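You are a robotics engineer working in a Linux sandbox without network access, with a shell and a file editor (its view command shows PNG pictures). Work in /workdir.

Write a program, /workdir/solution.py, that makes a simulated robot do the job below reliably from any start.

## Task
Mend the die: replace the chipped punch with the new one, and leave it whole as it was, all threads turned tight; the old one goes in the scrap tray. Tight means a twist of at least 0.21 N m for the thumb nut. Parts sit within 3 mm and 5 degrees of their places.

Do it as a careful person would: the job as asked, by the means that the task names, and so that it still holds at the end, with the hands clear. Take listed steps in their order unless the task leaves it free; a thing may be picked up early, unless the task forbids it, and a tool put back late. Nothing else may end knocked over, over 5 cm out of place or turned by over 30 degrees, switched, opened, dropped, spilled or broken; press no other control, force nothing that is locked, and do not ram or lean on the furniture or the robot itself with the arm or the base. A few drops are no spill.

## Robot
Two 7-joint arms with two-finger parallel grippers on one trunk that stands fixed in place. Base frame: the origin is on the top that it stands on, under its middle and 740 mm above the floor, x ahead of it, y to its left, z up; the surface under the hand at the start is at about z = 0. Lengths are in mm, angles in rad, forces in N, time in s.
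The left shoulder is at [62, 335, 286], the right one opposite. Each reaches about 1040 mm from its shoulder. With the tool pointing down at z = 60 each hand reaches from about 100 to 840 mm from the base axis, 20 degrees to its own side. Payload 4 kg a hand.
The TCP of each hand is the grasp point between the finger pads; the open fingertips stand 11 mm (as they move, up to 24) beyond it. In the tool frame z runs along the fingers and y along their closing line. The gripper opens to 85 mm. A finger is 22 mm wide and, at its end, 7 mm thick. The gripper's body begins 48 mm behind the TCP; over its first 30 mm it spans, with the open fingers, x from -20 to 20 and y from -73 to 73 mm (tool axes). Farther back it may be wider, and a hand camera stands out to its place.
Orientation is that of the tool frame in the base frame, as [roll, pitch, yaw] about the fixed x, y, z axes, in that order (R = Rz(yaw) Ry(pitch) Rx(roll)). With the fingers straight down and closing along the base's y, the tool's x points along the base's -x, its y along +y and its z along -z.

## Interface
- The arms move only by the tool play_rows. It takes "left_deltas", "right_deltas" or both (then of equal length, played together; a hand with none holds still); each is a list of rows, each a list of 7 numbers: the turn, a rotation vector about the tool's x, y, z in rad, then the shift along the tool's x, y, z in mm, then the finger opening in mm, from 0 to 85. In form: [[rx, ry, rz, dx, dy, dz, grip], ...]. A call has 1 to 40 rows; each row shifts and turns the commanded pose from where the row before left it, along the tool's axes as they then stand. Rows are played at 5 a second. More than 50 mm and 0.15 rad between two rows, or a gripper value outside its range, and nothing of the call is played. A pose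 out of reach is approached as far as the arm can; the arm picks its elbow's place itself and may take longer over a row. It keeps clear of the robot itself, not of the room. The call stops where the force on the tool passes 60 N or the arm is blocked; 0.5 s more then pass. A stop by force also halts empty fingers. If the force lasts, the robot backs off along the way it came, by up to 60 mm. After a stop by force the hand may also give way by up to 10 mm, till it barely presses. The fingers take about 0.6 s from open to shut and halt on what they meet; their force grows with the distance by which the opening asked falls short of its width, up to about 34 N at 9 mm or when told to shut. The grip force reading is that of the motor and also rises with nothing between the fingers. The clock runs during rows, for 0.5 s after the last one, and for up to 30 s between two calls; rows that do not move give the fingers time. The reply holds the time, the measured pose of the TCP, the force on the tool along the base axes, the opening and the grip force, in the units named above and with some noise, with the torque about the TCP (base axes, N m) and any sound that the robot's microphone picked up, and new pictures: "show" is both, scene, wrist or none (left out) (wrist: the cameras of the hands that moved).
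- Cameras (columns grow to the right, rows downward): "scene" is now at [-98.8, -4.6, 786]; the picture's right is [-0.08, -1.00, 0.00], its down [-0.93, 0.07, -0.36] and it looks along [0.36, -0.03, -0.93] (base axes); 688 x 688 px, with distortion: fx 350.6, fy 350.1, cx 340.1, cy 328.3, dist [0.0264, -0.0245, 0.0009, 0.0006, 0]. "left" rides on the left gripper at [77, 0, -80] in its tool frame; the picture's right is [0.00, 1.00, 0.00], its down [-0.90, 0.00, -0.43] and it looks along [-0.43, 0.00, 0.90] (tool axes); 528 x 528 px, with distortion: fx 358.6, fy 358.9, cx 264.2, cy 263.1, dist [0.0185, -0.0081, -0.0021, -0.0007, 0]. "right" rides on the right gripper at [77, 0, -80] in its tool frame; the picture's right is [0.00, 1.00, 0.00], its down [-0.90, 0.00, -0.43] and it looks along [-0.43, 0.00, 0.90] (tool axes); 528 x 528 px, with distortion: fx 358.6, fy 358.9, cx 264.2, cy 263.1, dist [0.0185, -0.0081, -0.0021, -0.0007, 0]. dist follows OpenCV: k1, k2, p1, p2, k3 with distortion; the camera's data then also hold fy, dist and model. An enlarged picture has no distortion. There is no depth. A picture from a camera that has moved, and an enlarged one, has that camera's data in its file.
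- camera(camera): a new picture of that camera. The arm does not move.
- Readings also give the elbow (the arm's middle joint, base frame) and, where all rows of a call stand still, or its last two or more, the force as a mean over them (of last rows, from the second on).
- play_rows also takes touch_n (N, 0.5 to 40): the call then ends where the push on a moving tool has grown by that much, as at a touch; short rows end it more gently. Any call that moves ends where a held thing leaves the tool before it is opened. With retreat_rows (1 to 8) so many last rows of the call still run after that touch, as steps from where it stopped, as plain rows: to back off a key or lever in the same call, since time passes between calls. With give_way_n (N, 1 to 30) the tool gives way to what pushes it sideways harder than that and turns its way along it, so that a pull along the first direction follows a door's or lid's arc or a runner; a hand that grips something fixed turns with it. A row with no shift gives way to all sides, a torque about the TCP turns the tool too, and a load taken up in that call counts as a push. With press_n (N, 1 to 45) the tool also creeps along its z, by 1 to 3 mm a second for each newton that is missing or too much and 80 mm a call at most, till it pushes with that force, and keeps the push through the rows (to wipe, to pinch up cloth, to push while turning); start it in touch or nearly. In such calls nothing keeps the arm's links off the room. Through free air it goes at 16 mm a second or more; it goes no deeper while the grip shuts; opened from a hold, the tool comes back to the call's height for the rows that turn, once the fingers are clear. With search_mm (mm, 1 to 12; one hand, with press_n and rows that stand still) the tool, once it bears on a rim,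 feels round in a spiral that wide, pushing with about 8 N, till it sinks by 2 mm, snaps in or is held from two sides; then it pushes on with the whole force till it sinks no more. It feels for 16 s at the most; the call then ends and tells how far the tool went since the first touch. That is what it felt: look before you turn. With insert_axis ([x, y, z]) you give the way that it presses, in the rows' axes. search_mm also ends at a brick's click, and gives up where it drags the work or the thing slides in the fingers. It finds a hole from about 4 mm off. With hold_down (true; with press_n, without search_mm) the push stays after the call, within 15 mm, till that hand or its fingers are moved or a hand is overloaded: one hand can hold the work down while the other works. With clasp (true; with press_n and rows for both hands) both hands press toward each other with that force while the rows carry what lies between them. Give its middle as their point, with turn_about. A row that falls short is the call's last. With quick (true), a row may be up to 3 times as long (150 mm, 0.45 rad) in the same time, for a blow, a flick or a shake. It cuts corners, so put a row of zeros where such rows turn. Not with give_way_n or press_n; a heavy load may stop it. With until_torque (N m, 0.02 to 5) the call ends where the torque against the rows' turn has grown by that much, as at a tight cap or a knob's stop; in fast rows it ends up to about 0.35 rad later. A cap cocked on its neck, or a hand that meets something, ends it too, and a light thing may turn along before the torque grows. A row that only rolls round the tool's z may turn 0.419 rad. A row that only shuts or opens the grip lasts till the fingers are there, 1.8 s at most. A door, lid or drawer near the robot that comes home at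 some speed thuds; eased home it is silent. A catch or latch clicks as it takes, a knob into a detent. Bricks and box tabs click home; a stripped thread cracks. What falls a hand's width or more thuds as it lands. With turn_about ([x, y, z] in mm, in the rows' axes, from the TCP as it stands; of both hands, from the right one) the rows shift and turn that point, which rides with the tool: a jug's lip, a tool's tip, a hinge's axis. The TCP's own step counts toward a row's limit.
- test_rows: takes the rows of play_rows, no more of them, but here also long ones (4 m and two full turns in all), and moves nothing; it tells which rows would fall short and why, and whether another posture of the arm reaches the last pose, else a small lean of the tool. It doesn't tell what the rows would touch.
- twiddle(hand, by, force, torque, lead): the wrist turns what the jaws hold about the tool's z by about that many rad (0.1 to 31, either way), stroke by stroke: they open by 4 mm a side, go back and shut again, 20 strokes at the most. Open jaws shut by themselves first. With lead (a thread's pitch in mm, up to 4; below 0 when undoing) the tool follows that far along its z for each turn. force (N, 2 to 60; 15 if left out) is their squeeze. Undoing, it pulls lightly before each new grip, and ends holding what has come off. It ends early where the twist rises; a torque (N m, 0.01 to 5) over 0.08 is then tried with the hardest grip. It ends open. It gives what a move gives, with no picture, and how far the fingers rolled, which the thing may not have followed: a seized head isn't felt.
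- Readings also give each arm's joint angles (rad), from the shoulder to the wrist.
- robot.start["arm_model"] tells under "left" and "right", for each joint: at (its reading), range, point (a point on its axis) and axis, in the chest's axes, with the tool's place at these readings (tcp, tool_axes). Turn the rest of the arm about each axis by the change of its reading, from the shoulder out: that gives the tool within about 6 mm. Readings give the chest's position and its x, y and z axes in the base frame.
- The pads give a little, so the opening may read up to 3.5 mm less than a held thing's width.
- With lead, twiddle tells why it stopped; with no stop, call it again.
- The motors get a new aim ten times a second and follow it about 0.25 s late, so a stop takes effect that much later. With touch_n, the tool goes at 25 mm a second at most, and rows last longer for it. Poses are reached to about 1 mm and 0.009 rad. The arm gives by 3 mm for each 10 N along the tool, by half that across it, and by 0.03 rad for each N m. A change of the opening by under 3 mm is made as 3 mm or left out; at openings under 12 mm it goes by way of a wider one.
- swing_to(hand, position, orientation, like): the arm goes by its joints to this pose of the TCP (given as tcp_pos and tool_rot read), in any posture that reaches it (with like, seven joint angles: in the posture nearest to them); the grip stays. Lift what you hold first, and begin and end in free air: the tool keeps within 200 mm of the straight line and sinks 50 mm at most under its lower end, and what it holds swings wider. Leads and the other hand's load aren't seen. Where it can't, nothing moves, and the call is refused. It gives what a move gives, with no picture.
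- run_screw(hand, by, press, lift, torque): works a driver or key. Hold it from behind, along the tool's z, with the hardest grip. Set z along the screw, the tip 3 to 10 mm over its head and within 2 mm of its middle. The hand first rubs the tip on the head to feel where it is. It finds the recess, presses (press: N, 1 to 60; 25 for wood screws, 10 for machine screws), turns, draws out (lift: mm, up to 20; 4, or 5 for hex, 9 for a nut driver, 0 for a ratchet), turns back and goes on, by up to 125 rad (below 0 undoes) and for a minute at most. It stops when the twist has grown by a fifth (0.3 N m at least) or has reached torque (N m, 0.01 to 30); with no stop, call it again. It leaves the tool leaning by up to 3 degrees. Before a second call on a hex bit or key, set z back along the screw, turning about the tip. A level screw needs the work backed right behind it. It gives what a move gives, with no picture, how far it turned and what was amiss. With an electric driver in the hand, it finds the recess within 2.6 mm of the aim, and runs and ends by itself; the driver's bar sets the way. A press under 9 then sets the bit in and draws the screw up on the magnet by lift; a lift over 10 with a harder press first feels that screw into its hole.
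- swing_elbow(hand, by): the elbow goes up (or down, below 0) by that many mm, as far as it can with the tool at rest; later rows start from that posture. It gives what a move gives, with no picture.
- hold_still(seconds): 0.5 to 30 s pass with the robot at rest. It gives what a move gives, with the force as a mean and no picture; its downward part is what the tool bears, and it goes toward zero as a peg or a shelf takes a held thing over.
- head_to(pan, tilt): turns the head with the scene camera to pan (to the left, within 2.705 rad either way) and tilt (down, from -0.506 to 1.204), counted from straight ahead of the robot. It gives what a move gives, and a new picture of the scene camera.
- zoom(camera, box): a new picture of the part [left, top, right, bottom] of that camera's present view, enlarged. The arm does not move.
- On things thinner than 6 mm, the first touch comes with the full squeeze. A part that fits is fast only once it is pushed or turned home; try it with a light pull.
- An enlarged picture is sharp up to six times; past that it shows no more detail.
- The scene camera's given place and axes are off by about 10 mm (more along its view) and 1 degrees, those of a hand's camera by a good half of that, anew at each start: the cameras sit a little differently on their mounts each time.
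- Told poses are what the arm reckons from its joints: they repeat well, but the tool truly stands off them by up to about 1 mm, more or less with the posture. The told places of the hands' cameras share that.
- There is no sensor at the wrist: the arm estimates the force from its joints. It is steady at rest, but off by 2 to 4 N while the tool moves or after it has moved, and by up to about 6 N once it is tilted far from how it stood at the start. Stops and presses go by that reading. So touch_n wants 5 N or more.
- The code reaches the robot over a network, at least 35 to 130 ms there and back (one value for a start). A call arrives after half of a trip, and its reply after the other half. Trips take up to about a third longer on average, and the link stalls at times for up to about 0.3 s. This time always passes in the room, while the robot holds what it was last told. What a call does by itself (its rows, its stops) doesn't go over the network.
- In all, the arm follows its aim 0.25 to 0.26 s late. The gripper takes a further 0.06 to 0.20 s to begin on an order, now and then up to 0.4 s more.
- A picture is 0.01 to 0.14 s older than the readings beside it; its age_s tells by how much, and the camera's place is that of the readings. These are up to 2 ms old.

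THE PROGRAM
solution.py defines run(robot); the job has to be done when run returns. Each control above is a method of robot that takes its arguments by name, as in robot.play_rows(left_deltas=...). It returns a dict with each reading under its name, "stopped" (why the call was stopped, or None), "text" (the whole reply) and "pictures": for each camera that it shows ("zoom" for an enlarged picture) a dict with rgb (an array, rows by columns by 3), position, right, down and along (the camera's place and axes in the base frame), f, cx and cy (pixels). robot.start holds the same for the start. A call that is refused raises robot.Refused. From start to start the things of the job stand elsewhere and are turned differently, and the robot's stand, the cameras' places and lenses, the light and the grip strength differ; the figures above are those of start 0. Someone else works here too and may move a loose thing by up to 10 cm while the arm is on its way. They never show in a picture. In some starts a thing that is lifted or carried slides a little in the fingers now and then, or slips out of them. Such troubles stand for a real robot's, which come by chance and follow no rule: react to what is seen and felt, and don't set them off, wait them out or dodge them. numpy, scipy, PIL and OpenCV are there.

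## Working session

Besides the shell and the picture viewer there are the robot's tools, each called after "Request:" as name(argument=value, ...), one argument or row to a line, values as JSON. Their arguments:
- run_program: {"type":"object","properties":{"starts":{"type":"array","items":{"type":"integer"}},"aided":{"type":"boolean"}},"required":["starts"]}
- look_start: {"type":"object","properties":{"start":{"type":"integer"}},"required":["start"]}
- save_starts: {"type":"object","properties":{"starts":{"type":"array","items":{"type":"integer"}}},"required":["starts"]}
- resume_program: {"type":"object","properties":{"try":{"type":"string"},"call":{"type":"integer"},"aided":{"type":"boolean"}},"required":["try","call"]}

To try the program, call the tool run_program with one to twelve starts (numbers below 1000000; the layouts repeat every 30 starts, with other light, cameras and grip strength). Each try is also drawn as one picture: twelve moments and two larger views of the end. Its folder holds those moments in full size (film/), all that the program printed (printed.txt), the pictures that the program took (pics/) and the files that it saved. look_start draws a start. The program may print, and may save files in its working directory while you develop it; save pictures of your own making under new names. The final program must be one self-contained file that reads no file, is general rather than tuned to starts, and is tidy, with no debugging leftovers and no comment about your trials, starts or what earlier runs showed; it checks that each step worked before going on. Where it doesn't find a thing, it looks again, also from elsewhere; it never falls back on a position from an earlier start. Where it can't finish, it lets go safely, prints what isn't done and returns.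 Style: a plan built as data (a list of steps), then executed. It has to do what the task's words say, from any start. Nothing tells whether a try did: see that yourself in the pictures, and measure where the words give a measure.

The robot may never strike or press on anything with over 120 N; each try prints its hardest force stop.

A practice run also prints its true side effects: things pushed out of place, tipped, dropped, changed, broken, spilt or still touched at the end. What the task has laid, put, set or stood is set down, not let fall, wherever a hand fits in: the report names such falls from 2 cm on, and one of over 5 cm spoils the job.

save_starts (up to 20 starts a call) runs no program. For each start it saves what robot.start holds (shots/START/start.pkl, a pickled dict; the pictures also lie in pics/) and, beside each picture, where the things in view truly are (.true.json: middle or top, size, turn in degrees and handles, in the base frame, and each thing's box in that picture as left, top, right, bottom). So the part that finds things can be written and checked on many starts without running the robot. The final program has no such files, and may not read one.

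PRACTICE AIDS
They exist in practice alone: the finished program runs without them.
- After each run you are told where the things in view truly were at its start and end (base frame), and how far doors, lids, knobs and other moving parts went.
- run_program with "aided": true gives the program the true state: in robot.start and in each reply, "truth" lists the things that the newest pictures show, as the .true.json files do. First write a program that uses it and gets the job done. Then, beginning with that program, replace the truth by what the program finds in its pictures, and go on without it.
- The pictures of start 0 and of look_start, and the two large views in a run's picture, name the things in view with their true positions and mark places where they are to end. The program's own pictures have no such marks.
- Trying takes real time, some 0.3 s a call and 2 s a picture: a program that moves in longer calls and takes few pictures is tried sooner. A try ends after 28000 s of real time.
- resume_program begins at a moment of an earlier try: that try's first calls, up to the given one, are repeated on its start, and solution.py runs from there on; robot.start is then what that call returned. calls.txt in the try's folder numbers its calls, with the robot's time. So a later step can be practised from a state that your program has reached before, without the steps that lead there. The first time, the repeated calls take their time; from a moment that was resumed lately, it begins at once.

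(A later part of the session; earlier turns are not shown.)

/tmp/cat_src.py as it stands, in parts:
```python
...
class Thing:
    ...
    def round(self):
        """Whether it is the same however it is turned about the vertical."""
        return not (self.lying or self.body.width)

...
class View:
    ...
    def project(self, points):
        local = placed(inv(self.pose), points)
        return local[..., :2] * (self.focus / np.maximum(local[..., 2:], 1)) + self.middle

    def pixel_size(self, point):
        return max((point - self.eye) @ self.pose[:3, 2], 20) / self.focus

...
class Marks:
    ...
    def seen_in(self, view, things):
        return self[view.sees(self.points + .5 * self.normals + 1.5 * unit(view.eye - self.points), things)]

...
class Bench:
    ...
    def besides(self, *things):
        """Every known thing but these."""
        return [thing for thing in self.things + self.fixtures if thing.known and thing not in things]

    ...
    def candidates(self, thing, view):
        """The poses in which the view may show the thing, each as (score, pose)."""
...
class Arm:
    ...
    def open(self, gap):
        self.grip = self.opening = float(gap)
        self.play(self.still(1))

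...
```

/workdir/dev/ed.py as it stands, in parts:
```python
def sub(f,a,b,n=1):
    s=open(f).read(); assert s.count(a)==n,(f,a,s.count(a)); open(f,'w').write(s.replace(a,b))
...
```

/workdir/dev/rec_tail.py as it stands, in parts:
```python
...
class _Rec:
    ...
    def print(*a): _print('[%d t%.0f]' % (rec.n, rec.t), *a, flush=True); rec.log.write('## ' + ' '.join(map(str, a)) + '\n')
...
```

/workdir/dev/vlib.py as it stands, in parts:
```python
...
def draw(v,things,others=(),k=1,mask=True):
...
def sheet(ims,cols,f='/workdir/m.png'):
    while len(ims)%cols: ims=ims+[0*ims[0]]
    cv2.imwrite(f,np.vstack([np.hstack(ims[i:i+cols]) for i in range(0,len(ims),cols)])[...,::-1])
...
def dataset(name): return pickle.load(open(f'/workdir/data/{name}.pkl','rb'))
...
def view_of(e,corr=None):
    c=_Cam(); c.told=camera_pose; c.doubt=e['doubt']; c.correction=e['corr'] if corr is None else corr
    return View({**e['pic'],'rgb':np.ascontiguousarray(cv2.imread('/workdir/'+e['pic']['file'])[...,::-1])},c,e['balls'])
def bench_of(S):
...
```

```bash
cd /workdir; cat src/b_vision.py
```

```text
# -------------------------------------------------------------------------------------- vision

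ROOM = (-400, 800), (-800, 800)         # the ranges of x and y in which things are looked for
COLOURS = ('mat', 'other', 'gold', 'red', 'blue', 'dark', 'black', 'steel', 'white')
COARSE, FINE = (3, 2, 1.2, .8, .8), (1.2, .8, .8)       # how far edges are looked for, round by round


def colour_bits(rgb):
    """For each pixel, one bit for each of COLOURS that it may pass for."""
    hue, sat, val = cv2.split(cv2.cvtColor(rgb / 255, cv2.COLOR_RGB2HSV))
    green = (hue > 125) & (hue < 185) & (sat > .35) & (val > .08)
    bluish = (hue > 185) & (hue < 290)
    tests = dict(mat=green, other=~green,
                 gold=(hue > 25) & (hue < 65) & (sat > np.minimum(.34, 1.2 - val)) & (val > .15),
                 red=((hue > 335) | (hue < 18)) & (sat > .45) & (val > .12),
                 blue=(hue > 190) & (hue < 235) & (sat > np.minimum(.68, 1.35 - val)) & (val > .12),
                 dark=(sat < .35) & (val < .62) | bluish & (sat > .2) | ~green & (val < .15),
                 steel=sat < .35, white=(sat < .34) & (val > .45))
    tests['black'] = tests['dark'] & ~tests['blue']
    return sum(tests[name].astype(np.uint16) << bit for bit, name in enumerate(COLOURS))


def camera_pose(picture):
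    axes = np.column_stack([picture['right'], picture['down'], picture['along']])
    return pose(picture['position'], turn(turn_of(axes)))


class Camera:
    """One of the robot's cameras, with what is known of the error in its told place."""

    def __init__(self, name, picture, doubt, arm=None):
        self.name, self.doubt, self.arm = name, doubt, arm
        self.focus, self.middle = picture['f'], np.array([picture['cx'], picture['cy']])
        self.size = len(picture['rgb'])
        self.mount = inv(arm.pose) @ camera_pose(picture) if arm else camera_pose(picture)
        self.correction, self.calibrated = np.eye(4), False

    @property
    def pose(self):
        return (self.arm.pose @ self.mount if self.arm else self.mount) @ self.correction

    def told(self, picture):
        """The told pose for a picture.  On a hand, the place is reckoned from the tool's, so that the two agree."""
        told = camera_pose(picture)
        return pose((self.arm.pose @ self.mount)[:3, 3], told[:3, :3]) if self.arm else told

    def box(self, point, radius):
        """The part of the picture that shows a ball round this point."""
        x, y, depth = placed(inv(self.pose), point[None])[0]
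        half = np.clip(radius * self.focus / max(depth, 1), self.size / 12, self.size / 2)
        middle = np.clip(self.middle + self.focus * np.array([x, y]) / max(depth, 1), half, self.size - half)
        corner = (middle - half).astype(int)
        return [*corner.tolist(), *(corner + int(2 * half)).tolist()]

    def adopt(self, view, doubt):
        """Take over the error that was found in the place of this view."""
        self.correction, self.doubt, self.calibrated = inv(view.told) @ view.pose, doubt, True
        view.doubt = doubt


class View:
    """An undistorted picture, the place of its camera, and which of its pixels the robot leaves clear."""

    def __init__(self, picture, camera, balls):
        self.told, self.doubt = camera.told(picture), camera.doubt
        self.pose = self.told @ camera.correction
        self.focus, self.middle = picture['f'], np.array([picture['cx'], picture['cy']])
        self.rgb = cv2.GaussianBlur(picture['rgb'].astype(np.float32), (0, 0), .8)
        self.bits = colour_bits(self.rgb)
        self.clear = self.clear_of(balls)

    def clear_of(self, balls):
        height, width = self.bits.shape
        pixels = grid(np.arange(1.5, height, 4), np.arange(1.5, width, 4))[:, ::-1]
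        rays = unit(np.column_stack([(pixels - self.middle) / self.focus, np.ones(len(pixels))]))
        centres = placed(inv(self.pose), balls[:, :3])
        tangents = (centres ** 2).sum(-1) - balls[:, 3] ** 2
        ahead = (tangents > 400) & (centres[:, 2] > 0)
        missed = (rays @ centres[ahead].T < np.sqrt(tangents[ahead])).all(-1)
        clear = cv2.resize(missed.reshape(len(np.arange(1.5, height, 4)), -1).astype(np.uint8), (width, height)) > 0
        clear[:2] = clear[-2:] = clear[:, :2] = clear[:, -2:] = False
        return clear

    @property
    def eye(self):
        return self.pose[:3, 3]

    def project(self, points):
        local = placed(inv(self.pose), points)
        return local[..., :2] * (self.focus / np.maximum(local[..., 2:], 1)) + self.middle

    def pixel_size(self, point):
        return max((point - self.eye) @ self.pose[:3, 2], 20) / self.focus

    def lookup(self, points):
        """The pixels that show these points, as an index, and whether those are in clear view."""
        pixels = np.clip(self.project(points) + .5, 0, np.array(self.bits.shape[::-1]) - 1).astype(int)
        index = pixels[..., 1], pixels[..., 0]
        return index, self.clear[index]

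    def shows(self, points, colour):
        index, clear = self.lookup(points)
        return clear & (self.bits[index] >> COLOURS.index(colour) & 1 > 0)

    def sees(self, points, things=()):
        """Whether each point is in the picture with neither the robot nor a thing before it."""
        seen = self.lookup(points)[1]
        for thing in things:
            if seen.any():
                seen[seen] = ~thing.hides(points[seen], self.eye)
        return seen


@dataclass
class Marks:
    """Points on the edges of things, with normals that point outward, square to the line of sight."""
    points: np.ndarray
    normals: np.ndarray
    colours: np.ndarray

    @classmethod
    def of(cls, things, eye):
        found = [(np.zeros((0, 3)), np.zeros((0, 3)), np.zeros(0, int))]
        for thing in things:
            local_eye = placed(inv(thing.pose), eye[None])[0]
            for solid in (solid for solid in thing.solids if solid.colour or solid.flanks):
                for points, tangents, inner, colour in solid.contours(local_eye, thing.lying):
                    normals = unit(np.cross(tangents, points - local_eye))
                    normals *= np.sign((normals * (points - inner)).sum(-1, keepdims=True))
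                    if colour:
                        found.append((placed(thing.pose, points), normals @ thing.pose[:3, :3].T,
                                      np.full(len(points), COLOURS.index(colour))))
        return cls(*map(np.concatenate, zip(*found)))

    def __getitem__(self, chosen):
        return Marks(self.points[chosen], self.normals[chosen], self.colours[chosen])

    def __len__(self):
        return len(self.points)

    def seen_in(self, view, things):
        return self[view.sees(self.points + .5 * self.normals + 1.5 * unit(view.eye - self.points), things)]

    def contrast(self, view, motions, reach):
        """For each motion of the marks, how well they lie on edges with their colour inside."""
        scores = []
        for some in np.array_split(motions, 1 + len(motions) * len(self) // 100000):
            inner, seen = view.lookup(placed(some, self.points - reach * self.normals))
            outer, seen_too = view.lookup(placed(some, self.points + reach * self.normals))
            colour = (view.bits[inner] >> self.colours & 1) * (1 - (view.bits[outer] >> self.colours & 1))
            step = np.minimum(np.abs(view.rgb[inner] - view.rgb[outer]).sum(-1) / 60, 1)
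            scores.append(((colour + step) * (seen & seen_too)).mean(-1))
        return np.concatenate(scores)

    def offsets(self, view, reach):
        """How far along its normal the picture has an edge near each mark, and how clear that is."""
        pixel = view.pixel_size(self.points.mean(0))
        reach, spacing = max(reach, 2 * pixel), max(reach / 16, pixel / 2)
        steps = np.arange(-round(reach / spacing) - 2, round(reach / spacing) + 3) * spacing
        pixels = view.project(self.points[:, None] + steps[:, None] * self.normals[:, None])
        profile = cv2.remap(view.rgb, pixels.astype(np.float32), None, cv2.INTER_LINEAR, None, cv2.BORDER_REPLICATE)
        slope, steps = norm(profile[:, 2:] - profile[:, :-2], axis=-1) * pixel / spacing, steps[1:-1]
        before, middle, after = slope[:, :-2], slope[:, 1:-1], slope[:, 2:]
        merit = np.sqrt(middle) * (middle >= before) * (middle > after) * np.exp(-(steps[1:-1] / reach) ** 2)
        best = np.arange(len(self)), merit.argmax(-1)
        shift = (after - before)[best] / np.maximum(2 * (2 * middle - before - after)[best], 1e-6)
        clearness = np.clip((middle[best] - 3) / 12, 0, 1) * (merit[best] > 0)
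        return steps[1:-1][best[1]] + np.clip(shift, -.5, .5) * spacing, clearness


def leverage(marks, frame):
    """How far each mark moves along its normal for each of the six ways in which frame may move."""
    normals = marks.normals @ frame[:3, :3]
    return np.hstack([normals, np.cross(placed(inv(frame), marks.points), normals)])


def search(view, things, others, frame, spans):
    """Move things[0], with the rest riding on it, to its best match within spans in the axes of frame."""
    marks = Marks.of(things, view.eye).seen_in(view, things + others)
    if len(marks) < 12:
        return
    marks = marks[::1 + len(marks) // 160]
    arm = norm(marks.points - frame[:3, 3], axis=-1).mean()
    step = max(1.2, view.pixel_size(frame[:3, 3]), max(spans[:3]) / 9)
    counts = np.ceil(np.multiply(spans, [1, 1, 1, arm, arm, arm]) / step).astype(int)
    changes = grid(*(np.linspace(-span, span, 2 * count + 1) for span, count in zip(spans, counts)))
    motions = nudge(frame, changes)
    remoteness = norm(changes / np.maximum(spans, 1e-9), axis=-1)
    things[0].pose = motions[np.argmax(marks.contrast(view, motions, step) - .03 * remoteness)] @ things[0].pose


def settle(views, things, others, frame, leeway, reaches, camera_leeway=np.zeros(6)):
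    """Fit the pose of things[0], and with camera_leeway that of the views, to the edges in the views."""
    leeway = np.maximum(np.r_[leeway, camera_leeway], 1e-6)
    total = np.zeros(12)
    for reach in reaches:
        rows, misses, weights, scales = [], [], [], []
        for view in views:
            marks = Marks.of(things, view.eye).seen_in(view, things + others)
            if len(marks):
                miss, clearness = marks.offsets(view, reach)
                rows.append(np.hstack([leverage(marks, frame), -leverage(marks, view.pose)]))
                misses.append(miss)
                weights.append(clearness)
                scales.append(np.full(len(marks), max(reach / 3, view.pixel_size(frame[:3, 3]) / 2)))
        if not rows:
            break
        rows, misses, weights, scales = map(np.concatenate, (rows, misses, weights, scales))
        change = np.zeros(12)
        for _ in range(6):
            trust = weights / (scales ** 2 + (misses - rows @ change) ** 2) / 8
            change = np.linalg.solve((rows.T * trust) @ rows + np.diag(leeway ** -2.),
                                     (rows.T * trust) @ misses - total / leeway ** 2)
        total += change
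        motion, step = nudge(frame, change[:6]), nudge(np.eye(4), change[6:])
        things[0].pose, frame = motion @ things[0].pose, motion @ frame
        for view in views:
            view.pose = view.pose @ step


def colouring(view, things, others, colour=None):
    """The share of the things' upper faces in view that shows their own colour, or this one."""
    shown = [[]]
    for thing, solid in ((thing, solid) for thing in things for solid in thing.solids if solid.colour):
        points = placed(thing.pose, solid.patch(thing.pose[2, :3]))
        seen = view.sees(points + unit(view.eye - points), things + others)
        own = 'other' if solid.colour == 'steel' else solid.colour      # steel mirrors whatever is over it
        shown.append(view.shows(points[seen], colour or own))
    return np.concatenate(shown).sum() / max(sum(map(len, shown)), 3)


def agreement(view, things, others, colour=None):
    """How well the view bears out the things where they are thought to be, from 0 to 1.

    Edges are judged for each direction in the picture by itself, and the worst one counts.
    """
    marks = Marks.of(things, view.eye).seen_in(view, things + others)
    if len(marks) < 16:
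        return 0
    slack = max(.6 + things[0].extent / 120, view.doubt / 6, view.pixel_size(marks.points.mean(0)))
    miss, clearness = marks.offsets(view, 1.5 * slack)
    weights = (marks.normals @ view.pose[:3, :3] @ circle(0)[:10].T) ** 4
    shares = ((np.abs(miss) < slack) & (clearness > .2)) @ weights / np.maximum(weights.sum(0), 2)
    return shares.min() * colouring(view, things, others, colour)


def fit(view, things, others, spans, leeway, axes=np.eye(3), colour=None):
    """Fit things[0] to the view, from where it is and after a search; tell how well the best fit agrees."""
    thing, before, fits = things[0], things[0].local, []
    for odds, reaches, searching in ((1, COARSE, False), (.95, FINE, False), (.85, COARSE, True)):
        thing.local = before
        if searching:
            search(view, things, others, pose(thing.centre, axes), spans)
        settle([view], [thing], things[1:] + others, pose(thing.centre, axes), leeway, reaches)
        score = agreement(view, things, others, colour)
        fits.append((odds * score, score, thing.local))
    _, score, thing.local = max(fits, key=lambda each: each[0])
    return score


def collar_odds(view, nut, others):
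    """How far the view bears out the side on which a nut's collar is taken to be: 1 where it cannot tell."""
    if nut.lying:
        marks = Marks.of([Thing('collar', nut.solids[1:], nut.pose)], view.eye).seen_in(view, [nut] + others)
        if len(marks) < 8:
            return 1
        miss, clearness = marks.offsets(view, 1)
        return 2.5 * np.mean((np.abs(miss) < .7) * clearness)
    radii = np.linspace(6.2, 12.2, 25)
    face = placed(nut.pose, radii[:, None, None] * circle(9) + nut.body.top * UP)
    seen = view.sees(face.reshape(-1, 3) + UP, others).reshape(len(radii), -1).all(0)
    if not nut.upright or seen.mean() < .6 or unit(view.eye - nut.centre)[2] > .97:
        return 1
    shades = cv2.remap(view.rgb, view.project(face[:, seen]).astype(np.float32), None, cv2.INTER_LINEAR)
    shades = np.log(shades.sum(-1) + 20)
    steps = np.ptp(shades - np.polyval(np.polyfit(radii, shades, 1), radii[:, None]), axis=0)
    return 10 if np.percentile(steps, 70) < .14 else .1        # the face without the collar is smooth


def fit_either_way(view, nut, others, spans, leeway, colour):
    """Fit a loose nut as it is and turned over, and keep the likelier."""
    fits = []
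    for odds, change in ((1 if nut.lying else 3, UPRIGHT), (1, NUT_OVER)):
        nut.local = nut.local @ change
        score = fit(view, [nut], others, spans, leeway, colour=colour)
        fits.append((odds * score * collar_odds(view, nut, others), score, nut.local))
    _, score, nut.local = max(fits, key=lambda each: each[0])
    return score


def exposure(view, thing, others):
    """The share of a thing's main outline that the view has a free sight of."""
    outline = Marks.of([Thing(thing.name, thing.solids[:1], thing.pose)], view.eye)
    outline = outline[outline.colours == COLOURS.index(thing.body.colour)]
    return len(outline.seen_in(view, [thing] + others)) / max(len(outline), 1)


def sightings(view, things, others, posture, top, count=6, least=.25):
    """The likeliest poses of things[0] in this posture, anywhere on the bench's top."""
    thing, above = things[0], 2000 * UP
    thing.pose = posture
    marks = Marks.of(things, above)
    marks = marks[~np.any([each.hides(marks.points + .5 * marks.normals + 1.5 * UP, above) for each in things], 0)]
    marks = marks[::1 + len(marks) // 100]
    middle = thing.centre + thing.upright * (thing.body.top - thing.body.bottom) / 2 * UP
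    step = np.clip(thing.breadth / 12, 2, 14)
    cells = grid(*(np.arange(low, high, step) for low, high in ROOM), middle[2:])
    cells = cells[~view.shows(cells, 'mat')]
    if thing.breadth < 40:
        cells = cells[view.sees(cells, others)]
    ring = cells[:, None] + .33 * thing.breadth * circle(0)[::2]
    cells = cells[view.shows(ring, thing.body.colour).mean(-1) > .35]
    reach = norm(marks.points[:, :2] - middle[:2], axis=-1).max()
    period = 1e-9 if thing.round else np.pi if thing.upright else 2 * np.pi
    turns = spun(np.arange(0, period, 1.5 * step / reach)) @ pose(-middle)
    foot = marks.points[marks.points[:, 2] < marks.points[:, 2].min() + 15]
    cells = cells[top.distance(cells) < thing.extent / 3]
    motions, scores = np.zeros((0, 4, 4)), np.zeros(0)
    for some in np.array_split(cells, 1 + len(cells) * len(turns) // 20000):
        more = (pose(some)[:, None] @ turns).reshape(-1, 4, 4)
        more = more[(top.distance(placed(more, foot[::1 + len(foot) // 6])) < -15).mean(-1) > .6]
        motions, scores = np.concatenate([motions, more]), np.append(scores, marks[::5].contrast(view, more, step))
        best = np.argsort(-scores)[:4000]
        motions, scores = motions[best], scores[best]
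    scores, places, found = marks.contrast(view, motions, step), placed(motions, middle[None])[:, 0], []
    while len(found) < count and scores.max(initial=0) > least:
        found.append(motions[scores.argmax()] @ posture)
        scores[norm(places - places[scores.argmax()], axis=-1) < min(thing.breadth / 2, 60)] = 0
    return found
```

```bash
cd /workdir; cat src/c_bench.py
```

```text
# --------------------------------------------------------------------------------------- bench

CELL = 5
FLOOR_PLAN = grid(*(np.arange(low, high, CELL) for low, high in ROOM), [0.]).reshape(
    (ROOM[0][1] - ROOM[0][0]) // CELL, -1, 3)
MATCH = .55         # the least agreement at which a thing counts as seen


class Bench:
    """What is known of the bench and of the things on it."""

    def __init__(self, columns):
        self.die, self.tray, self.rack = Thing('die', DIE), Thing('scrap tray', TRAY), Thing('rack', RACK)
        self.leaflet = Thing('leaflet', LEAFLET, postures=(LEAFLET_STANDING,))
        self.nuts = [Part(name, NUT, (x, 0, NUT_HOME + THREAD), 14, (UPRIGHT, NUT_ON_RIM, NUT_OVER), rod(30, 0, 15))
                     for name, x in (('first nut', -POST_X), ('second nut', POST_X))]
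        self.plates = [Part('shank plate', SHANK_PLATE, (0, 0, 88), 33, handle=SHANK_PLATE[1]),
                       Part('backing plate', BACKING_PLATE, (0, 0, 70), 51)]
        self.old_punch, self.new_punch = (Part(name, solids, (0, 0, 40), 36, (UPRIGHT, PUNCH_LYING))
                                          for name, solids in (('chipped punch', OLD_PUNCH), ('new punch', NEW_PUNCH)))
        for part in self.nuts + self.plates + [self.old_punch]:
            part.carrier, part.local, part.found = self.die, raised(part.seat, -THREAD * (part in self.nuts)), True
        self.things = [self.die, self.leaflet, self.tray, self.rack,
                       *self.nuts, *self.plates, self.old_punch, self.new_punch]
        self.fixtures = [Thing('mast', MAST, np.eye(4), doubt=3), Thing('pole', POLE, POLE_FOOT, doubt=5),
                         *(Thing('column', COLUMN, pose(foot), doubt=3) for foot in columns)]
        self.columns, self.top, self.walls = np.array(columns), None, []
        self.free = np.zeros(FLOOR_PLAN.shape[:2], bool)

    def __getitem__(self, name):
        return next(thing for thing in self.things if thing.name == name)

    def besides(self, *things):
        """Every known thing but these."""
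        return [thing for thing in self.things + self.fixtures if thing.known and thing not in things]

    def group(self, thing):
        """A thing and the parts by which it is also recognised."""
        return [thing] + [part for part in self.nuts + self.plates if part.carrier is thing]

    def trace(self, view):
        """Find the outline of the mat on which the robot stands, and any wall along its long sides."""
        colours, green = view.rgb[view.lookup(FLOOR_PLAN)[0]] + 1, view.shows(FLOOR_PLAN, 'mat')
        near = green & (np.abs(norm(FLOOR_PLAN, axis=-1) - 100) < 25) & (FLOOR_PLAN[..., 0] > 0)
        if not near.any():
            raise Mishap('the mat is not to be seen')
        usual = np.median(colours[near], axis=0)
        alike = green & (norm(unit(colours) - unit(usual), axis=-1) < .16) & (colours[..., 1] > .5 * usual[1])
        _, labels = cv2.connectedComponents(cv2.morphologyEx(alike.astype(np.uint8), cv2.MORPH_OPEN, np.ones((3, 3))))
        mat = np.isin(labels, labels[near]) & (labels > 0)
        middle, sides, angle = cv2.minAreaRect(FLOOR_PLAN[mat][:, :2].astype(np.float32))
        frame = pose((*middle, 0)) @ spun(np.radians(angle + 90 * (sides[0] < sides[1])))
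        self.top, self.walls = Thing('mat', (Solid(max(sides), min(sides), -400, 400),), frame), []
        for angle in (-np.pi / 2, np.pi / 2):
            edge = frame @ spun(angle) @ pose((min(sides) / 2 + 25, 0, 0))
            points = placed(edge, grid([0], np.linspace(-.5, .5, 30) * max(sides), [20, 60, 120, 180, 240]))
            points = points[view.sees(points, self.fixtures)]
            faced = (edge[:3, 3] - view.eye) @ edge[:3, 0] > 60
            if faced and view.shows(points, 'steel').sum() > max(10, .4 * len(points)):
                self.walls.append(Thing('wall', (Solid(600, 3000, -500, 2000, x=300),), edge, doubt=15))
        self.free[:] = False

    def note_free(self, view):
        """Enter in the floor plan where the view shows bare mat and where it shows something else."""
        cells = FLOOR_PLAN.reshape(-1, 3)
        seen = (view.sees(cells, self.besides()) & (self.top.distance(cells) < 0)).reshape(self.free.shape)
        well_seen = cv2.erode(seen.astype(np.uint8), np.ones((5, 5))) > 0
        self.free = self.free & ~well_seen | seen & view.shows(FLOOR_PLAN, 'mat')

    def seated(self, thing):
        """Whether it is a part that is thought to be in its place on the die."""
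        if not (isinstance(thing, Part) and thing.upright and self.die.known):
            return False
        return (np.abs((thing.pose - self.die.pose @ thing.seat)[:3, 3]) < (4, 4, 12)).all()

    def match(self, thing, view, span, colour=None):
        """Fit a thing to the view near where it is thought to be, and tell how well it agrees."""
        group, twist = self.group(thing), 0 if thing.round else min(.3, span / thing.extent)
        spans, leeway = [span, span, 0, 0, 0, twist], [3, 3, 0, 0, 0, twist]
        if self.seated(thing):
            thing.pose, spans, leeway = self.die.pose @ thing.seat, np.zeros(6), [1.5, 1.5, .9, 0, 0, .02]
            if thing in self.nuts:
                spans, leeway = [0, 0, 11, 0, 0, 0], [1, 1, 3, 0, 0, 0]
        elif thing in self.nuts and thing.carrier is None:
            return fit_either_way(view, thing, self.besides(thing), spans, leeway, colour)
        return fit(view, group, self.besides(*group), spans, leeway, colour=colour)

    def confirm(self, thing, view, colour=None):
        """Whether the view shows the thing about where it is thought to be; if so, update its pose."""
        before, tests = thing.local, [(colour, MATCH)]
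        if not colour and max(view.doubt, thing.doubt) < 2:
            tests.append(('other', .8))         # in a glare or a shadow, its edges alone have to do
        for shade, least in tests:
            if self.match(thing, view, 6 + max(view.doubt, thing.doubt), shade) > least:
                thing.doubt = view.doubt
                return True
            thing.local = before
        return False

    def solitude(self, thing, view):
        """The share of bare mat in what the view shows of the bench close round a thing."""
        cells = FLOOR_PLAN[np.abs(thing.distance(FLOOR_PLAN) - 18) < 8]
        cells = cells[view.sees(cells, self.besides(thing) + [thing])]
        return view.shows(cells, 'mat').mean() if len(cells) > 10 else 1

    @staticmethod
    def clashes(thing, others):
        """Whether the thing would have to cut into another to be there."""
        points = placed(thing.pose, thing.balls()[:, :3]) if isinstance(thing, Part) else thing.centre[None]
        return any(other.distance(points).min() < -2 for other in others)

    def candidates(self, thing, view):
        """The poses in which the view may show the thing, each as (score, pose)."""
        before, found = thing.pose, []
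        group = self.group(thing)
        others = self.besides(*group)
        guesses = [guess for posture in thing.postures for guess in sightings(view, group, others, posture, self.top)]
        if isinstance(thing, Part) and self.die.known:
            guesses.append(self.die.pose @ thing.seat)
        for guess in guesses:
            thing.pose = guess
            score = self.match(thing, view, 6 + thing.breadth / 20)
            score *= min(1, .4 + exposure(view, thing, others)) * min(1, .3 + self.solitude(thing, view))
            flipped = thing.upright and abs(wrapped(heading(thing.pose) - heading(before))) > np.pi / 2
            if score > MATCH and (self.seated(thing) or not self.clashes(thing, others)):
                found.append((score, thing.pose @ spun(np.pi * flipped)))
        thing.pose = before
        return found

    def enter(self, thing, where, doubt):
        """Note that the thing has been seen there, and what it rests on."""
        thing.carrier, thing.local, thing.doubt, thing.found = None, where, doubt, True
        in_tray = (np.abs(placed(inv(self.tray.pose), thing.centre[None])[0, :2]) < (60, 45)).all()
        if self.seated(thing):
            thing.hand_over(self.die)
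        elif isinstance(thing, Part) and self.tray.known and in_tray:
            thing.hand_over(self.tray)

    def spot(self, thing, view):
        """Whether the view shows the thing anywhere; if so, update its pose."""
        found = self.candidates(thing, view)
        if found:
            self.enter(thing, max(found, key=lambda each: each[0])[1], view.doubt)
        return bool(found)

    def spot_leaflet(self, view):
        """Find the leaflet by its outline as a whole, since its print is full of finer edges."""
        leaflet, before, others = self.leaflet, self.leaflet.pose, self.besides(self.leaflet)
        for where in sightings(view, [leaflet], others, LEAFLET_STANDING, self.top, least=1.1):
            leaflet.pose = where
            settle([view], [leaflet], others, pose(leaflet.centre), [8, 8, 0, 0, 0, .04], (14, 10, 7))
            if colouring(view, [leaflet], others, 'mat') < .1:
                return self.enter(leaflet, leaflet.pose, view.doubt)
        leaflet.pose = before

    def sight_die(self, view):
        """Where the middle of the die seems to be, going by its size for its distance."""
        die, group = self.die, self.group(self.die)
        if self.match(die, view, 30) < MATCH / 2 and not self.spot(die, view):
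            die.lose()
            raise Mishap('the die is not where it was')
        standing, view.doubt = die.pose, 1
        sight = axes_along(placed(standing, DIE_MIDDLE)[0] - view.eye)
        fit(view, group, self.besides(*group), [4, 4, 21, 0, 0, 0], [3, 3, 5, .01, .01, .03], sight)
        seeming, die.pose = placed(die.pose, DIE_MIDDLE)[0], standing
        return seeming

    def reconcile(self, views):
        """Fit the die and the one error in the places of these views together; tell whether they then agree."""
        die, group = self.die, self.group(self.die)
        sighted, others = [self.sight_die(view) for view in views], self.besides(*group)
        rows = np.vstack([np.column_stack([EAST, NORTH, -view.pose[:3, :3]]) for view in views])
        shifts = np.linalg.lstsq(rows, np.ravel(sighted - placed(die.pose, DIE_MIDDLE)), rcond=.1)[0]
        die.pose = pose((*shifts[:2], 0)) @ die.pose
        for view in views:
            view.pose = view.pose @ pose(shifts[2:])
        settle(views, group, others, pose(die.centre), [5, 5, 0, 0, 0, .05], (4, 3, 3, 2, 2, *FINE),
               camera_leeway=[5, 5, 5, .012, .012, .012])
        return min(agreement(view, group, others) for view in views) > 1.15 * MATCH

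    def refresh(self, view):
        """Update whatever stands on the bench by itself and lies well within the view."""
        for thing in self.things:
            if thing.known and thing.carrier is None and thing is not self.leaflet:
                group = self.group(thing)
                others = self.besides(*group)
                if exposure(view, thing, others) > .6 and not self.confirm(thing, view):
                    if colouring(view, group, others, 'mat') > .2:
                        self.spot(thing, view)
        self.note_free(view)

    def room(self, part, poses):
        """For each pose, the width of the bare strip of mat that would be left round the part."""
        spans = CELL * cv2.distanceTransform(cv2.medianBlur(self.free.astype(np.uint8), 3), cv2.DIST_L2, 5)
        ends = np.linspace(-1, 1, 5) * (part.body.length / 2 - 14) if part.body.width else np.zeros(1)
        points = placed(poses, np.outer(ends, EAST) + 10 * UP)
        cells = np.clip(np.rint((points - FLOOR_PLAN[0, 0])[..., :2] / CELL).astype(int), 0, np.array(spans.shape) - 1)
        others = [thing.distance(points) - thing.doubt for thing in self.besides(part)
                  if isinstance(thing.carrier, (Thing, type(None)))]
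        return np.min([spans[cells[..., 0], cells[..., 1]], *others], axis=0).min(-1) - part.breadth / 2

    def spots(self, part, spacing=4, wanted=30):
        """Upright poses on bare mat where the part may be set down: first those near the die with the room wanted."""
        cells = FLOOR_PLAN[::spacing, ::spacing][self.free[::spacing, ::spacing]]
        poses = (pose(cells)[:, None] @ spun(HEADINGS[::2] + heading(self.top.pose))).reshape(-1, 4, 4)
        room, places = self.room(part, poses), poses[:, :3, 3]
        cost = norm(places - self.die.centre, axis=-1) + 8 * np.maximum(wanted - room, 0)
        cost += 2 * np.maximum(250 - norm(places[:, None] - self.columns, axis=-1).min(-1), 0)
        if self.new_punch.carrier is None and part is not self.new_punch:
            cost += 4 * np.maximum(90 + part.body.length / 2 - norm(places - self.new_punch.centre, axis=-1), 0)
        return ranked(poses, np.where(room > 12, cost, np.inf))[:3600]
```

```bash
cd /workdir; cat dev/vlib.py; echo ------; cat dev/t19.py; echo ------; cat dev/ed.py; echo -----; cat dev/rec_tail.py; echo -----; cat dev/build.sh; echo ----; cat dev/flip_tail.py; echo ---; cat dev/rdbg.py; echo ---; cat dev/q2.py
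```

```text
import os,sys,pickle,time,json,glob,linecache,numpy as np,cv2
src=''.join(open(f).read() for f in sorted(glob.glob('/workdir/src/[a-z]_*.py')))
open('/tmp/cat_src.py','w').write(src)
exec(compile(src,'/tmp/cat_src.py','exec'))
np.set_printoptions(precision=2,suppress=True,linewidth=200)
def undist(p):
    if 'dist' not in p: return p
    K=np.array([[p['f'],0,p['cx']],[0,p['fy'],p['cy']],[0,0,1]]); K2=K.copy(); K2[1,1]=p['f']
    q={k:v for k,v in p.items() if k not in('dist','fy')}; q['rgb']=cv2.undistort(p['rgb'],K,np.array(p['dist']),None,K2); return q
def start_of(s): return pickle.load(open(f'/workdir/shots/{s%30}/start.pkl','rb'))
def truth_of(s):
    T={}
    for c in('scene','left','right'):
        for t in json.load(open(f'/workdir/shots/{s%30}/pics/000_{c}.true.json'))['things']: T.setdefault(t['name'],t)
    return T
def draw(v,things,others=(),k=1,mask=True):
    im=np.ascontiguousarray(cv2.resize(v.rgb,None,fx=k,fy=k,interpolation=cv2.INTER_CUBIC).clip(0,255).astype(np.uint8))
    if mask:
        c=cv2.resize(v.clear.astype(np.uint8),None,fx=k,fy=k,interpolation=cv2.INTER_NEAREST)
        im[cv2.morphologyEx(c,cv2.MORPH_GRADIENT,np.ones((2,2)))>0]=(0,255,255)
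    things=list(things)
    if things:
      m=Marks.of(things,v.eye).seen_in(v,things+list(others))
      if len(m):
        miss,cl=m.offsets(v,1.5); sl=max(.6,v.pixel_size(m.points.mean(0)))
        for p,e,c in zip(v.project(m.points),miss,cl):
            cv2.circle(im,tuple(np.int32(((p+.5)*k-.5)*16)),16,(255,0,255) if abs(e)<sl and c>.2 else (255,255,255),-1,cv2.LINE_AA,4)
    return im
def sheet(ims,cols,f='/workdir/m.png'):
    while len(ims)%cols: ims=ims+[0*ims[0]]
    cv2.imwrite(f,np.vstack([np.hstack(ims[i:i+cols]) for i in range(0,len(ims),cols)])[...,::-1])
def flat(x,y,yaw=0,z=0): return pose((x,y,z),turn(yaw*UP))
def show(T): return '%7.2f %7.2f %6.2f yaw %7.2f tilt %.2f'%(*T[:3,3],np.degrees(heading(T)-np.pi/2),np.degrees(np.arccos(min(1,T[2,2]))))
def dataset(name): return pickle.load(open(f'/workdir/data/{name}.pkl','rb'))
class _Cam: pass
def view_of(e,corr=None):
    c=_Cam(); c.told=camera_pose; c.doubt=e['doubt']; c.correction=e['corr'] if corr is None else corr
    return View({**e['pic'],'rgb':np.ascontiguousarray(cv2.imread('/workdir/'+e['pic']['file'])[...,::-1])},c,e['balls'])
def bench_of(S):
    b=Bench(S['columns'])
    for t in b.things:
        s=S['things'][t.name]; t.carrier=None; t.local=s['pose'].copy(); t.found=s['known']; t.doubt=s['doubt']
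    for t in b.things:
        c=S['things'][t.name]['carrier']
        if c in('left','right'):
            h=_Cam(); h.known=True; h.pose=np.eye(4); h.name=c; t.hand_over(h)
        elif c: t.hand_over(b[c]); t.found=True
    if S['top']: b.top=Thing('mat',(Solid(*S['top'][:2],-400,400),),S['top'][2])
    return b
------
"""t19.py RUN:n:part ... : every guess of candidates()"""
exec(open('/workdir/dev/vlib.py').read())
ims=[]
for a in sys.argv[1:]:
    run,n,nm=a.split(':'); e=next(e for e in dataset(run) if e['n']==int(n))
    b=bench_of(e['before']); t=b[nm]; v=view_of(e); t.lose(); o=b.besides(t); print(a,e['fn'][:40])
    for k,post in enumerate(t.postures):
        for g in sightings(v,[t],o,post,b.top):
            t.pose=g; s=b.match(t,v,6+t.breadth/20)
            if s>.3:
                print('  posture',k,t.pose[:3,3],t.pose[:3,2],'match %.2f expo %.2f solit %.2f clash %s'%(s,exposure(v,t,o),b.solitude(t,v),b.clashes(t,o)))
                im=draw(v,[t],o,mask=False); c=t.centre; px=v.project(c[None])[0]; r=int(50/v.pixel_size(c)); ims.append(cv2.putText(cv2.resize(cv2.getRectSubPix(im,(2*r,2*r),tuple(map(float,px))),(250,250)),'%s %d %.2f'%(n,k,s),(4,16),0,.6,(255,255,255),1))
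sheet(ims,6)
------
def sub(f,a,b,n=1):
    s=open(f).read(); assert s.count(a)==n,(f,a,s.count(a)); open(f,'w').write(s.replace(a,b))
def cut(f,a,b,new):
    s=open(f).read(); assert s.count(a)==1,(a,s.count(a)); i=s.index(a); j=s.index(b,i); open(f,'w').write(s[:i]+new+s[j:])
Z,V,B,A,S,J=['/workdir/src/'+x+'.py' for x in('a_base','b_vision','c_bench','d_arm','e_shop','f_job')]
-----


# ---- DEV RECORDER
import pickle as _pk, time as _time, traceback as _tb, sys as _sys
class _Rec:
    def __init__(s, robot):
        s.r, s.Refused, s.start = robot, robot.Refused, robot.start
        s.f = open('rec.pkl', 'wb'); s.log = open('log.txt', 'w'); s.n = 0; s.t = 0; s.t0 = _time.time()
        s.dump('start', {}, robot.start)
    def dump(s, name, k, r):
        if isinstance(r, dict):
            r = dict(r); r['pictures'] = {c: {**p, 'rgb': (p['rgb'].shape, int(p['rgb'].sum()))} for c, p in r.get('pictures', {}).items()}
        _pk.dump((name, k, r), s.f); s.f.flush()
    def __getattr__(s, name):
        def call(**k):
            s.n += 1; fr = _sys._getframe(2); st = []
            while fr and fr.f_code.co_name != 'perform': st.append(fr.f_code.co_name); fr = fr.f_back
            try: r = getattr(s.r, name)(**k)
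            except s.Refused as e:
                s.dump(name, k, str(e)); s.log.write('%d %s REFUSED %s\n' % (s.n, name, e)); raise
            s.dump(name, k, r); s.t = r.get('t', s.t)
            h = k.get('hand') or next((x[:-7] for x in k if x.endswith('_deltas')), None); x = ''
            if h and h + '_tcp_pos' in r:
                x = '%s %s rot %s F %s tz %s gap %s gf %s' % (h[0], *(np.round(r[h + '_' + w], 2).tolist() for w in ('tcp_pos', 'tool_rot', 'contact_force')), r[h + '_ft_torque'][2], r[h + '_finger_gap'], r[h + '_grip_force'])
            if name == 'test_rows': x = r['text'][:150]
            if name == 'zoom': x = '%s %s' % (k['camera'], k['box'])
            snd = ' '.join(l for l in r['text'].splitlines() if 'sound' in l or 'heard' in l)
            s.log.write('%d t%.1f R%.0f %s [%s] %s %s %s\n' % (s.n, s.t, _time.time() - s.t0, name, '<'.join(st[:4]), x, r['stopped'] or '', snd)); s.log.flush()
            return r
        return call
_run, _print = run, print
def run(robot):
    global print
    rec = _Rec(robot)
    def print(*a): _print('[%d t%.0f]' % (rec.n, rec.t), *a, flush=True); rec.log.write('## ' + ' '.join(map(str, a)) + '\n')
    _run(rec)
-----
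#!/bin/sh
cd /workdir
if [ "$1" = final ]; then cat src/[a-z]_*.py > solution.py; else cat src/[a-z]_*.py dev/rec_tail.py > solution.py; fi
python3 -m py_compile solution.py && wc -l solution.py
----

# ---- DEV FLIP TEST
def _turn(job, nut, posture):
    job.find(nut)
    if nut.carrier in job.arms:
        job.set_aside(nut.carrier)
    if nut.posture is not posture:
        spots = job.bench.spots(nut, spacing=8, wanted=100) @ posture
        if not job.holds(nut, spots):
            job.make_room(nut)
            raise Mishap('made room')
        job.shift(nut, spots)
    print('now', nut.pose[:3, 3].round(1), nut.pose[:3, 2].round(2))
def _rim(job, nut): _turn(job, nut, NUT_ON_RIM)
def _over(job, nut):
    job.find(nut)
    if nut.upright: _turn(job, nut, NUT_ON_RIM)
    _turn(job, nut, NUT_OVER)
def _views(job, nut):
    job.find(nut); arm = job.arms[0]
    for k in range(5):
        try: job.travel(arm, ranked(*job.lookouts(arm, nut.centre + 15 * UP, wanted=k * .9)))
        except NoWay: continue
        job.view(arm.camera, nut.centre, nut.extent + 14); job.view(arm.camera)
    job.rest_both(); job.view(job.head, nut.centre, 260)
def _right(job, nut):
    job.find(nut)
    if nut.carrier in job.arms: job.set_aside(nut.carrier)
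    if not nut.upright: job.carry(nut, None)
    print('now', nut.pose[:3, 3].round(1), nut.pose[:3, 2].round(2))
PLAN = PLAN[:5] + [(f.__name__, f, 'first nut') for f in (_rim, _views, _over, _views, _right)] + PLAN[-1:]
---
"""exec; state(run, call) -> m (module), job at the first mishap at or after that call"""
exec(open('/workdir/dev/replay.py').read())
class Halt(BaseException): pass
def state(d,call,current=False):
    m,rb=load('/workdir/runs/'+d,current=current); box={}
    def pr(*a):
        if rb.n>=call: box['exc']=sys.exc_info(); print('halt',rb.n,*a); raise Halt
    m.print=pr
    try: play(m,rb)
    except Halt: pass
    del m.print
    src=open('/workdir/dev/dbg.py').read(); exec(src[src.index('def plan_map'):src.index('def until')]+src[src.index('def why'):src.index("if __name__=='__main__'")],m.__dict__)
    fr={}; tb=box['exc'][2] if box.get('exc') else None
    while tb: fr[tb.tb_frame.f_code.co_name]=tb.tb_frame.f_locals; tb=tb.tb_next
    return m,rb.job,rb,fr
def at(d,call,current=False):
    """state just before this call would be made"""
    m,rb=load('/workdir/runs/'+d,until=call-1,current=current); m.print=lambda *a:None; fr={}
    try: m.run(rb)
    except End:
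        tb=sys.exc_info()[2]
        while tb: fr[tb.tb_frame.f_code.co_name]=tb.tb_frame.f_locals; tb=tb.tb_next
    del m.print
    src=open('/workdir/dev/dbg.py').read(); exec(src[src.index('def plan_map'):src.index('def until')]+src[src.index('def why'):src.index("if __name__=='__main__'")],m.__dict__)
    return m,rb.job,rb,fr
---
"""q2.py RUN CALL PART: why no hold"""
exec(open('/workdir/dev/rdbg.py').read())
from collections import Counter
m,job,rb,fr=state(sys.argv[1],int(sys.argv[2]))
b=job.bench; p=b[sys.argv[3]]
print(p.name,p.pose[:3,3],'z',p.pose[:3,2],'near',[(t.name,int(t.distance(p.centre[None])[0]),t.doubt) for t in b.besides(p) if t.distance(p.centre[None])[0]<99])
for arm in job.arms:
    obs=job.obstacles(arm,p); names=['bench']+[t.name for t in obs]
    for lean in m.LEANS:
        g=p.grasps(lean); q,ok=arm.chain.solve(g); out=[]
        c=job.rate_holds(arm,p,g,np.broadcast_to(p.pose,g.shape))
        for i in range(len(g)):
            if not ok[i]: out.append('-'); continue
            gaps=m.clearances(arm.chain.balls(q[i],m.hand_on(p)),obs).min(-1)
            out.append('S' if np.isinf(arm.chain.strain(q[i],arm.angles)) else ','.join('%s%.0f'%(names[k][:5],gaps[k]) for k in np.flatnonzero(gaps<0)) if gaps.min()<0 else 'ok%.0f'%c[i])
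        if set(out)-{'S','-'}: print(' ',arm.name,round(np.degrees(lean)),' | '.join(out) if len(out)<4 else [o for o in out if o[:2]=='ok'])
im=m.plan_map(job,None,[p.pose])[...,::-1]
R=rb.R
z=[cv2.resize(cv2.imread(R[n][2]['pictures']['zoom']['file']),(im.shape[0],)*2) for n in range(rb.n-12,rb.n+1) if R[n][0]=='zoom']
cv2.imwrite('/tmp/q2_%s.png'%sys.argv[1],np.hstack([im]+z[-2:]))
```

```bash
cd /workdir; ls data/*.pkl | wc -l; ls data/*.pkl | tr '\n' ' '; echo; cat dev/t18.py; cat dev/harvest.py; ls runs | tail -30 | tr '\n' ' '; df -h /workdir | tail -1
```

```text
81
data/012_start0.pkl data/012_start1.pkl data/012_start4.pkl data/014_start1.pkl data/014_start14.pkl data/014_start19.pkl data/014_start2.pkl data/014_start23.pkl data/014_start4.pkl data/016_start33.pkl data/016_start35.pkl data/016_start36.pkl data/016_start37.pkl data/016_start38.pkl data/016_start39.pkl data/016_start42.pkl data/016_start44.pkl data/016_start48.pkl data/016_start49.pkl data/016_start55.pkl data/016_start56.pkl data/017_start40.pkl data/017_start41.pkl data/017_start45.pkl data/017_start47.pkl data/017_start50.pkl data/017_start54.pkl data/017_start57.pkl data/017_start58.pkl data/017_start59.pkl data/017_start74.pkl data/018_start104.pkl data/018_start60.pkl data/018_start63.pkl data/018_start70.pkl data/018_start71.pkl data/018_start73.pkl data/018_start75.pkl data/018_start76.pkl data/018_start78.pkl data/018_start80.pkl data/018_start81.pkl data/018_start82.pkl data/019_start101.pkl data/019_start103.pkl data/019_start108.pkl data/019_start111.pkl data/019_start113.pkl data/019_start115.pkl data/019_start134.pkl data/019_start90.pkl data/019_start91.pkl data/019_start92.pkl data/019_start93.pkl data/019_start97.pkl data/020_start120.pkl data/020_start122.pkl data/020_start126.pkl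 data/020_start127.pkl data/020_start131.pkl data/020_start133.pkl data/020_start138.pkl data/020_start139.pkl data/020_start141.pkl data/020_start143.pkl data/020_start145.pkl data/020_start164.pkl data/021_start153.pkl data/021_start173.pkl data/023_start189.pkl data/023_start197.pkl data/024_start210.pkl data/024_start211.pkl data/024_start215.pkl data/024_start227.pkl data/025_start230.pkl data/025_start232.pkl data/025_start233.pkl data/025_start236.pkl data/025_start237.pkl data/025_start257.pkl 
"""false flips on all harvested views of nuts on the bench"""
exec(open('/workdir/dev/vlib.py').read())
import multiprocessing as mp
def one(run):
    out=[]
    for e in dataset(run):
        fn=e['fn'].split('<')
        for nm in('first nut','second nut'):
            a=e['after']['things'][nm]
            if not a['known'] or a['carrier'] or a['pose'][2,2]<.7: continue
            if fn[0]=='locate' and e['who']!=nm or fn[0]=='check_hold': continue
            if run=='023_start197' and nm=='first nut' and e['n']>580: continue
            b=bench_of(e['after']); t=b[nm]; v=view_of(e); o=b.besides(t)
            if exposure(v,t,o)<.6: continue
            ok=b.confirm(t,v,'other' if 'straddle' in fn else None)
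            out.append((run,e['n'],'<'.join(fn[:2]),e['cam'],ok,t.upright))
    return out
R=sum(mp.Pool(2).map(one,sys.argv[1:],1),[])
print(len(R),'unconfirmed',sum(not r[4] for r in R),'flipped',sum(not r[5] for r in R))
for r in R:
    if not r[5] or not r[4] and r[2].startswith('locate'): print(*r)
"""harvest the views of a run with the beliefs before and after each: data/<run>.pkl"""
exec(open('/workdir/dev/replay.py').read())
def snap(b):
    return dict(things={t.name:dict(pose=t.pose.copy(),known=t.known,doubt=t.doubt,carrier=None if t.carrier is None else t.carrier.name) for t in b.things},
        top=None if b.top is None else(b.top.body.length,b.top.body.width,b.top.pose),walls=[w.pose for w in b.walls],columns=[f.pose[:3,3] for f in b.fixtures[2:4]])
for d in sys.argv[1:]:
    m,rb=load(d); m.print=lambda *a:None; out=[]
    def v(r,shop,cam,*a):
        fn=[]; f=sys._getframe(2); who=f.f_locals.get('thing',f.f_locals.get('part',f.f_locals.get('die')))
        while f and f.f_code.co_name!='perform': fn.append(f.f_code.co_name); f=f.f_back
        p=rb.R[rb.n][2]['pictures']['zoom']
        out.append(dict(n=rb.n,who=who and who.name,cam=cam.name,pic=p,corr=cam.correction.copy(),doubt=cam.doubt,balls=np.vstack([x.balls() for x in shop.arms]),fn='<'.join(fn),before=snap(shop.bench),truth=rb.truth,tool=cam.arm.pose if cam.arm else None))
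    wrap(m.Shop,'view',v)
    c=m.Link.call
    def call(s,*a,**k):
        if out and 'after' not in out[-1]: out[-1]['after']=snap(rb.job.bench)
        return c(s,*a,**k)
    m.Link.call=call
    play(m,rb); out[-1].setdefault('after',snap(rb.job.bench))
    pickle.dump(out,open('/workdir/data/'+os.path.basename(d)+'.pkl','wb')); print(d,len(out))
021_start173 022_start173 023_start184 023_start185 023_start188 023_start189 023_start192 023_start195 023_start196 023_start197 023_start200 023_start202 023_start203 023_start205 024_start210 024_start211 024_start215 024_start227 025_start230 025_start231 025_start232 025_start233 025_start234 025_start235 025_start236 025_start237 025_start238 025_start245 025_start256 025_start257 /dev/vda        252G  8.2G   73G  11% /
```

```bash
cd /workdir; cat > /tmp/e1.py <<'EOF'
exec(open('/workdir/dev/ed.py').read())
sub(V,"return len(outline.seen_in(view, [thing] + others)) / max(len(outline), 1)","return len(outline.seen_in(view, others)) / max(len(outline), 1)")
EOF
python3 /tmp/e1.py
cat > dev/t21.py <<'EOF'
"""posture contest on zoomed views of the loose new punch"""
exec(open('/workdir/dev/vlib.py').read())
import multiprocessing as mp
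def one(run):
    out=[]
    for e in dataset(run):
        fn=e['fn'].split('<')
        if fn[0]!='locate' or e['who']!='new punch' or 'straddle' in fn: continue
        a=e['before']['things']['new punch']
        if a['carrier']: continue
        b=bench_of(e['before']); t=b['new punch']; v=view_of(e); t0=time.time()
        if v.focus<400: continue
        c=b.candidates(t,v); up=max([s for s,p in c if p[2,2]>.7],default=0); ly=max([s for s,p in c if p[2,2]<.7],default=0)
        out.append((run,e['n'],'<'.join(fn[:3]),round(up,2),round(ly,2),round(e['after']['things']['new punch']['pose'][2,2],1),round(time.time()-t0,1)))
    return out
R=sum(mp.Pool(2).map(one,sys.argv[1:],1),[])
print(len(R),'time',np.mean([r[-1] for r in R]),'up min',np.percentile([r[3] for r in R],[5,25,50]))
for r in R:
    if r[3]-r[4]<.25: print(*r)
EOF
export OMP_NUM_THREADS=1 OPENBLAS_NUM_THREADS=1; time python3 dev/t21.py $(ls data/*.pkl | xargs -n1 basename | sed 's/.pkl//' | grep -v '^01[24]')
```

```text
174 time 1.113793103448276 up min [0.56 0.83 0.92]
016_start44 56 locate<inspect<verify 0.62 0.9 0.1 1.1
016_start56 457 locate<hover<take 0.94 0.73 1.0 1.0
017_start41 52 locate<inspect<verify 1.0 0.77 1.0 0.4
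017_start41 411 locate<hover<take 0.95 0.78 1.0 1.2
017_start41 436 locate<hover<take 0.92 0.78 1.0 1.3
017_start74 54 locate<inspect<verify 0 0.92 0.1 1.4
017_start74 513 locate<inspect<verify 0 0.92 0.1 1.4
017_start74 533 locate<inspect<verify 0 0.9 0.1 1.3
017_start74 553 locate<inspect<verify 0 0.9 0.1 1.5
018_start104 54 locate<inspect<verify 0.57 0.91 0.1 1.3
018_start104 483 locate<hover<take 0.81 0.9 0.1 1.1
018_start71 65 locate<inspect<verify 0.66 0.66 1.0 0.6
018_start76 374 locate<hover<take 0.9 0.7 1.0 1.2
019_start101 56 locate<inspect<verify 1.0 0.77 1.0 0.5
019_start134 54 locate<inspect<verify 0.55 0.82 0.1 1.3
019_start134 470 locate<hover<take 0.86 0.9 0.1 1.1
019_start90 56 locate<inspect<verify 0.83 0.59 1.0 1.1
020_start127 49 locate<inspect<verify 0 0 0.1 0.2
020_start127 53 locate<inspect<verify 0 0 1.0 0.1
020_start164 55 locate<inspect<verify 0 0.87 0.1 1.4
020_start164 450 locate<hover<take 0 0.9 0.1 1.2
025_start230 371 locate<hover<take 0.9 0.69 1.0 1.3
025_start233 490 locate<inspect<verify 0.69 0.92 0.1 1.3
025_start233 494 locate<inspect<verify 0.69 0.81 0.1 1.4
025_start233 510 locate<inspect<verify 0.74 0.81 0.1 1.4
025_start233 526 locate<inspect<verify 0.68 0.81 0.1 1.3
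025_start233 542 locate<inspect<verify 0.67 0.83 0.1 1.3
025_start236 515 locate<inspect<verify 0.81 0.98 1.0 1.3
025_start236 520 locate<hover<take 0.65 0.95 1.0 1.3
025_start236 533 locate<hover<take 0.57 0.94 1.0 1.3
025_start236 546 locate<inspect<verify 0.7 0.95 0.1 1.3
025_start236 589 locate<inspect<verify 0.66 0.97 0.1 1.1
025_start236 601 locate<inspect<verify 0.67 0.93 0.1 1.1
025_start237 482 locate<inspect<verify 0.68 1.0 1.0 1.3
025_start237 492 locate<hover<take 0.71 0.98 1.0 1.4
025_start237 550 locate<inspect<verify 0.84 0.96 1.0 1.3
025_start237 556 locate<hover<take 0.83 0.97 1.0 1.1
025_start237 567 locate<hover<take 0.83 0.84 0.1 1.4
025_start237 589 locate<put<shift 0.72 0.91 0.1 1.4
025_start237 594 locate<hover<take 0.81 0.93 0.1 1.3
real	1m45.811s
user	3m14.781s
sys	0m2.861s
```

```bash
cd /workdir; cat > dev/t22.py <<'EOF'
"""t22.py RUN:n ... best upright and best lying fit of the new punch"""
exec(open('/workdir/dev/vlib.py').read())
ims=[]
for a in sys.argv[1:]:
    run,n=a.split(':'); e=next(e for e in dataset(run) if e['n']==int(n))
    b=bench_of(e['before']); t=b['new punch']; v=view_of(e); o=b.besides(t); c=b.candidates(t,v); c0=t.centre
    for up in(True,False):
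        cc=[x for x in c if (x[1][2,2]>.7)==up]
        if cc: s,t.pose=max(cc,key=lambda x:x[0])
        else: s=0
        im=draw(v,[t] if cc else [],o,mask=False); px=v.project(c0[None])[0]; r=int(45/v.pixel_size(c0))
        ims.append(cv2.putText(cv2.resize(cv2.getRectSubPix(im,(2*r,2*r),tuple(map(float,px))),(300,300)),'%s %s %.2f'%(a[9:],'up' if up else 'ly',s),(4,16),0,.55,(255,255,255),1))
sheet(ims,4)
EOF
export OMP_NUM_THREADS=1 OPENBLAS_NUM_THREADS=1; python3 dev/t22.py 018_start71:65 025_start237:567 018_start104:483 019_start134:470 025_start233:510 017_start41:411
```

```text
(no output)
```

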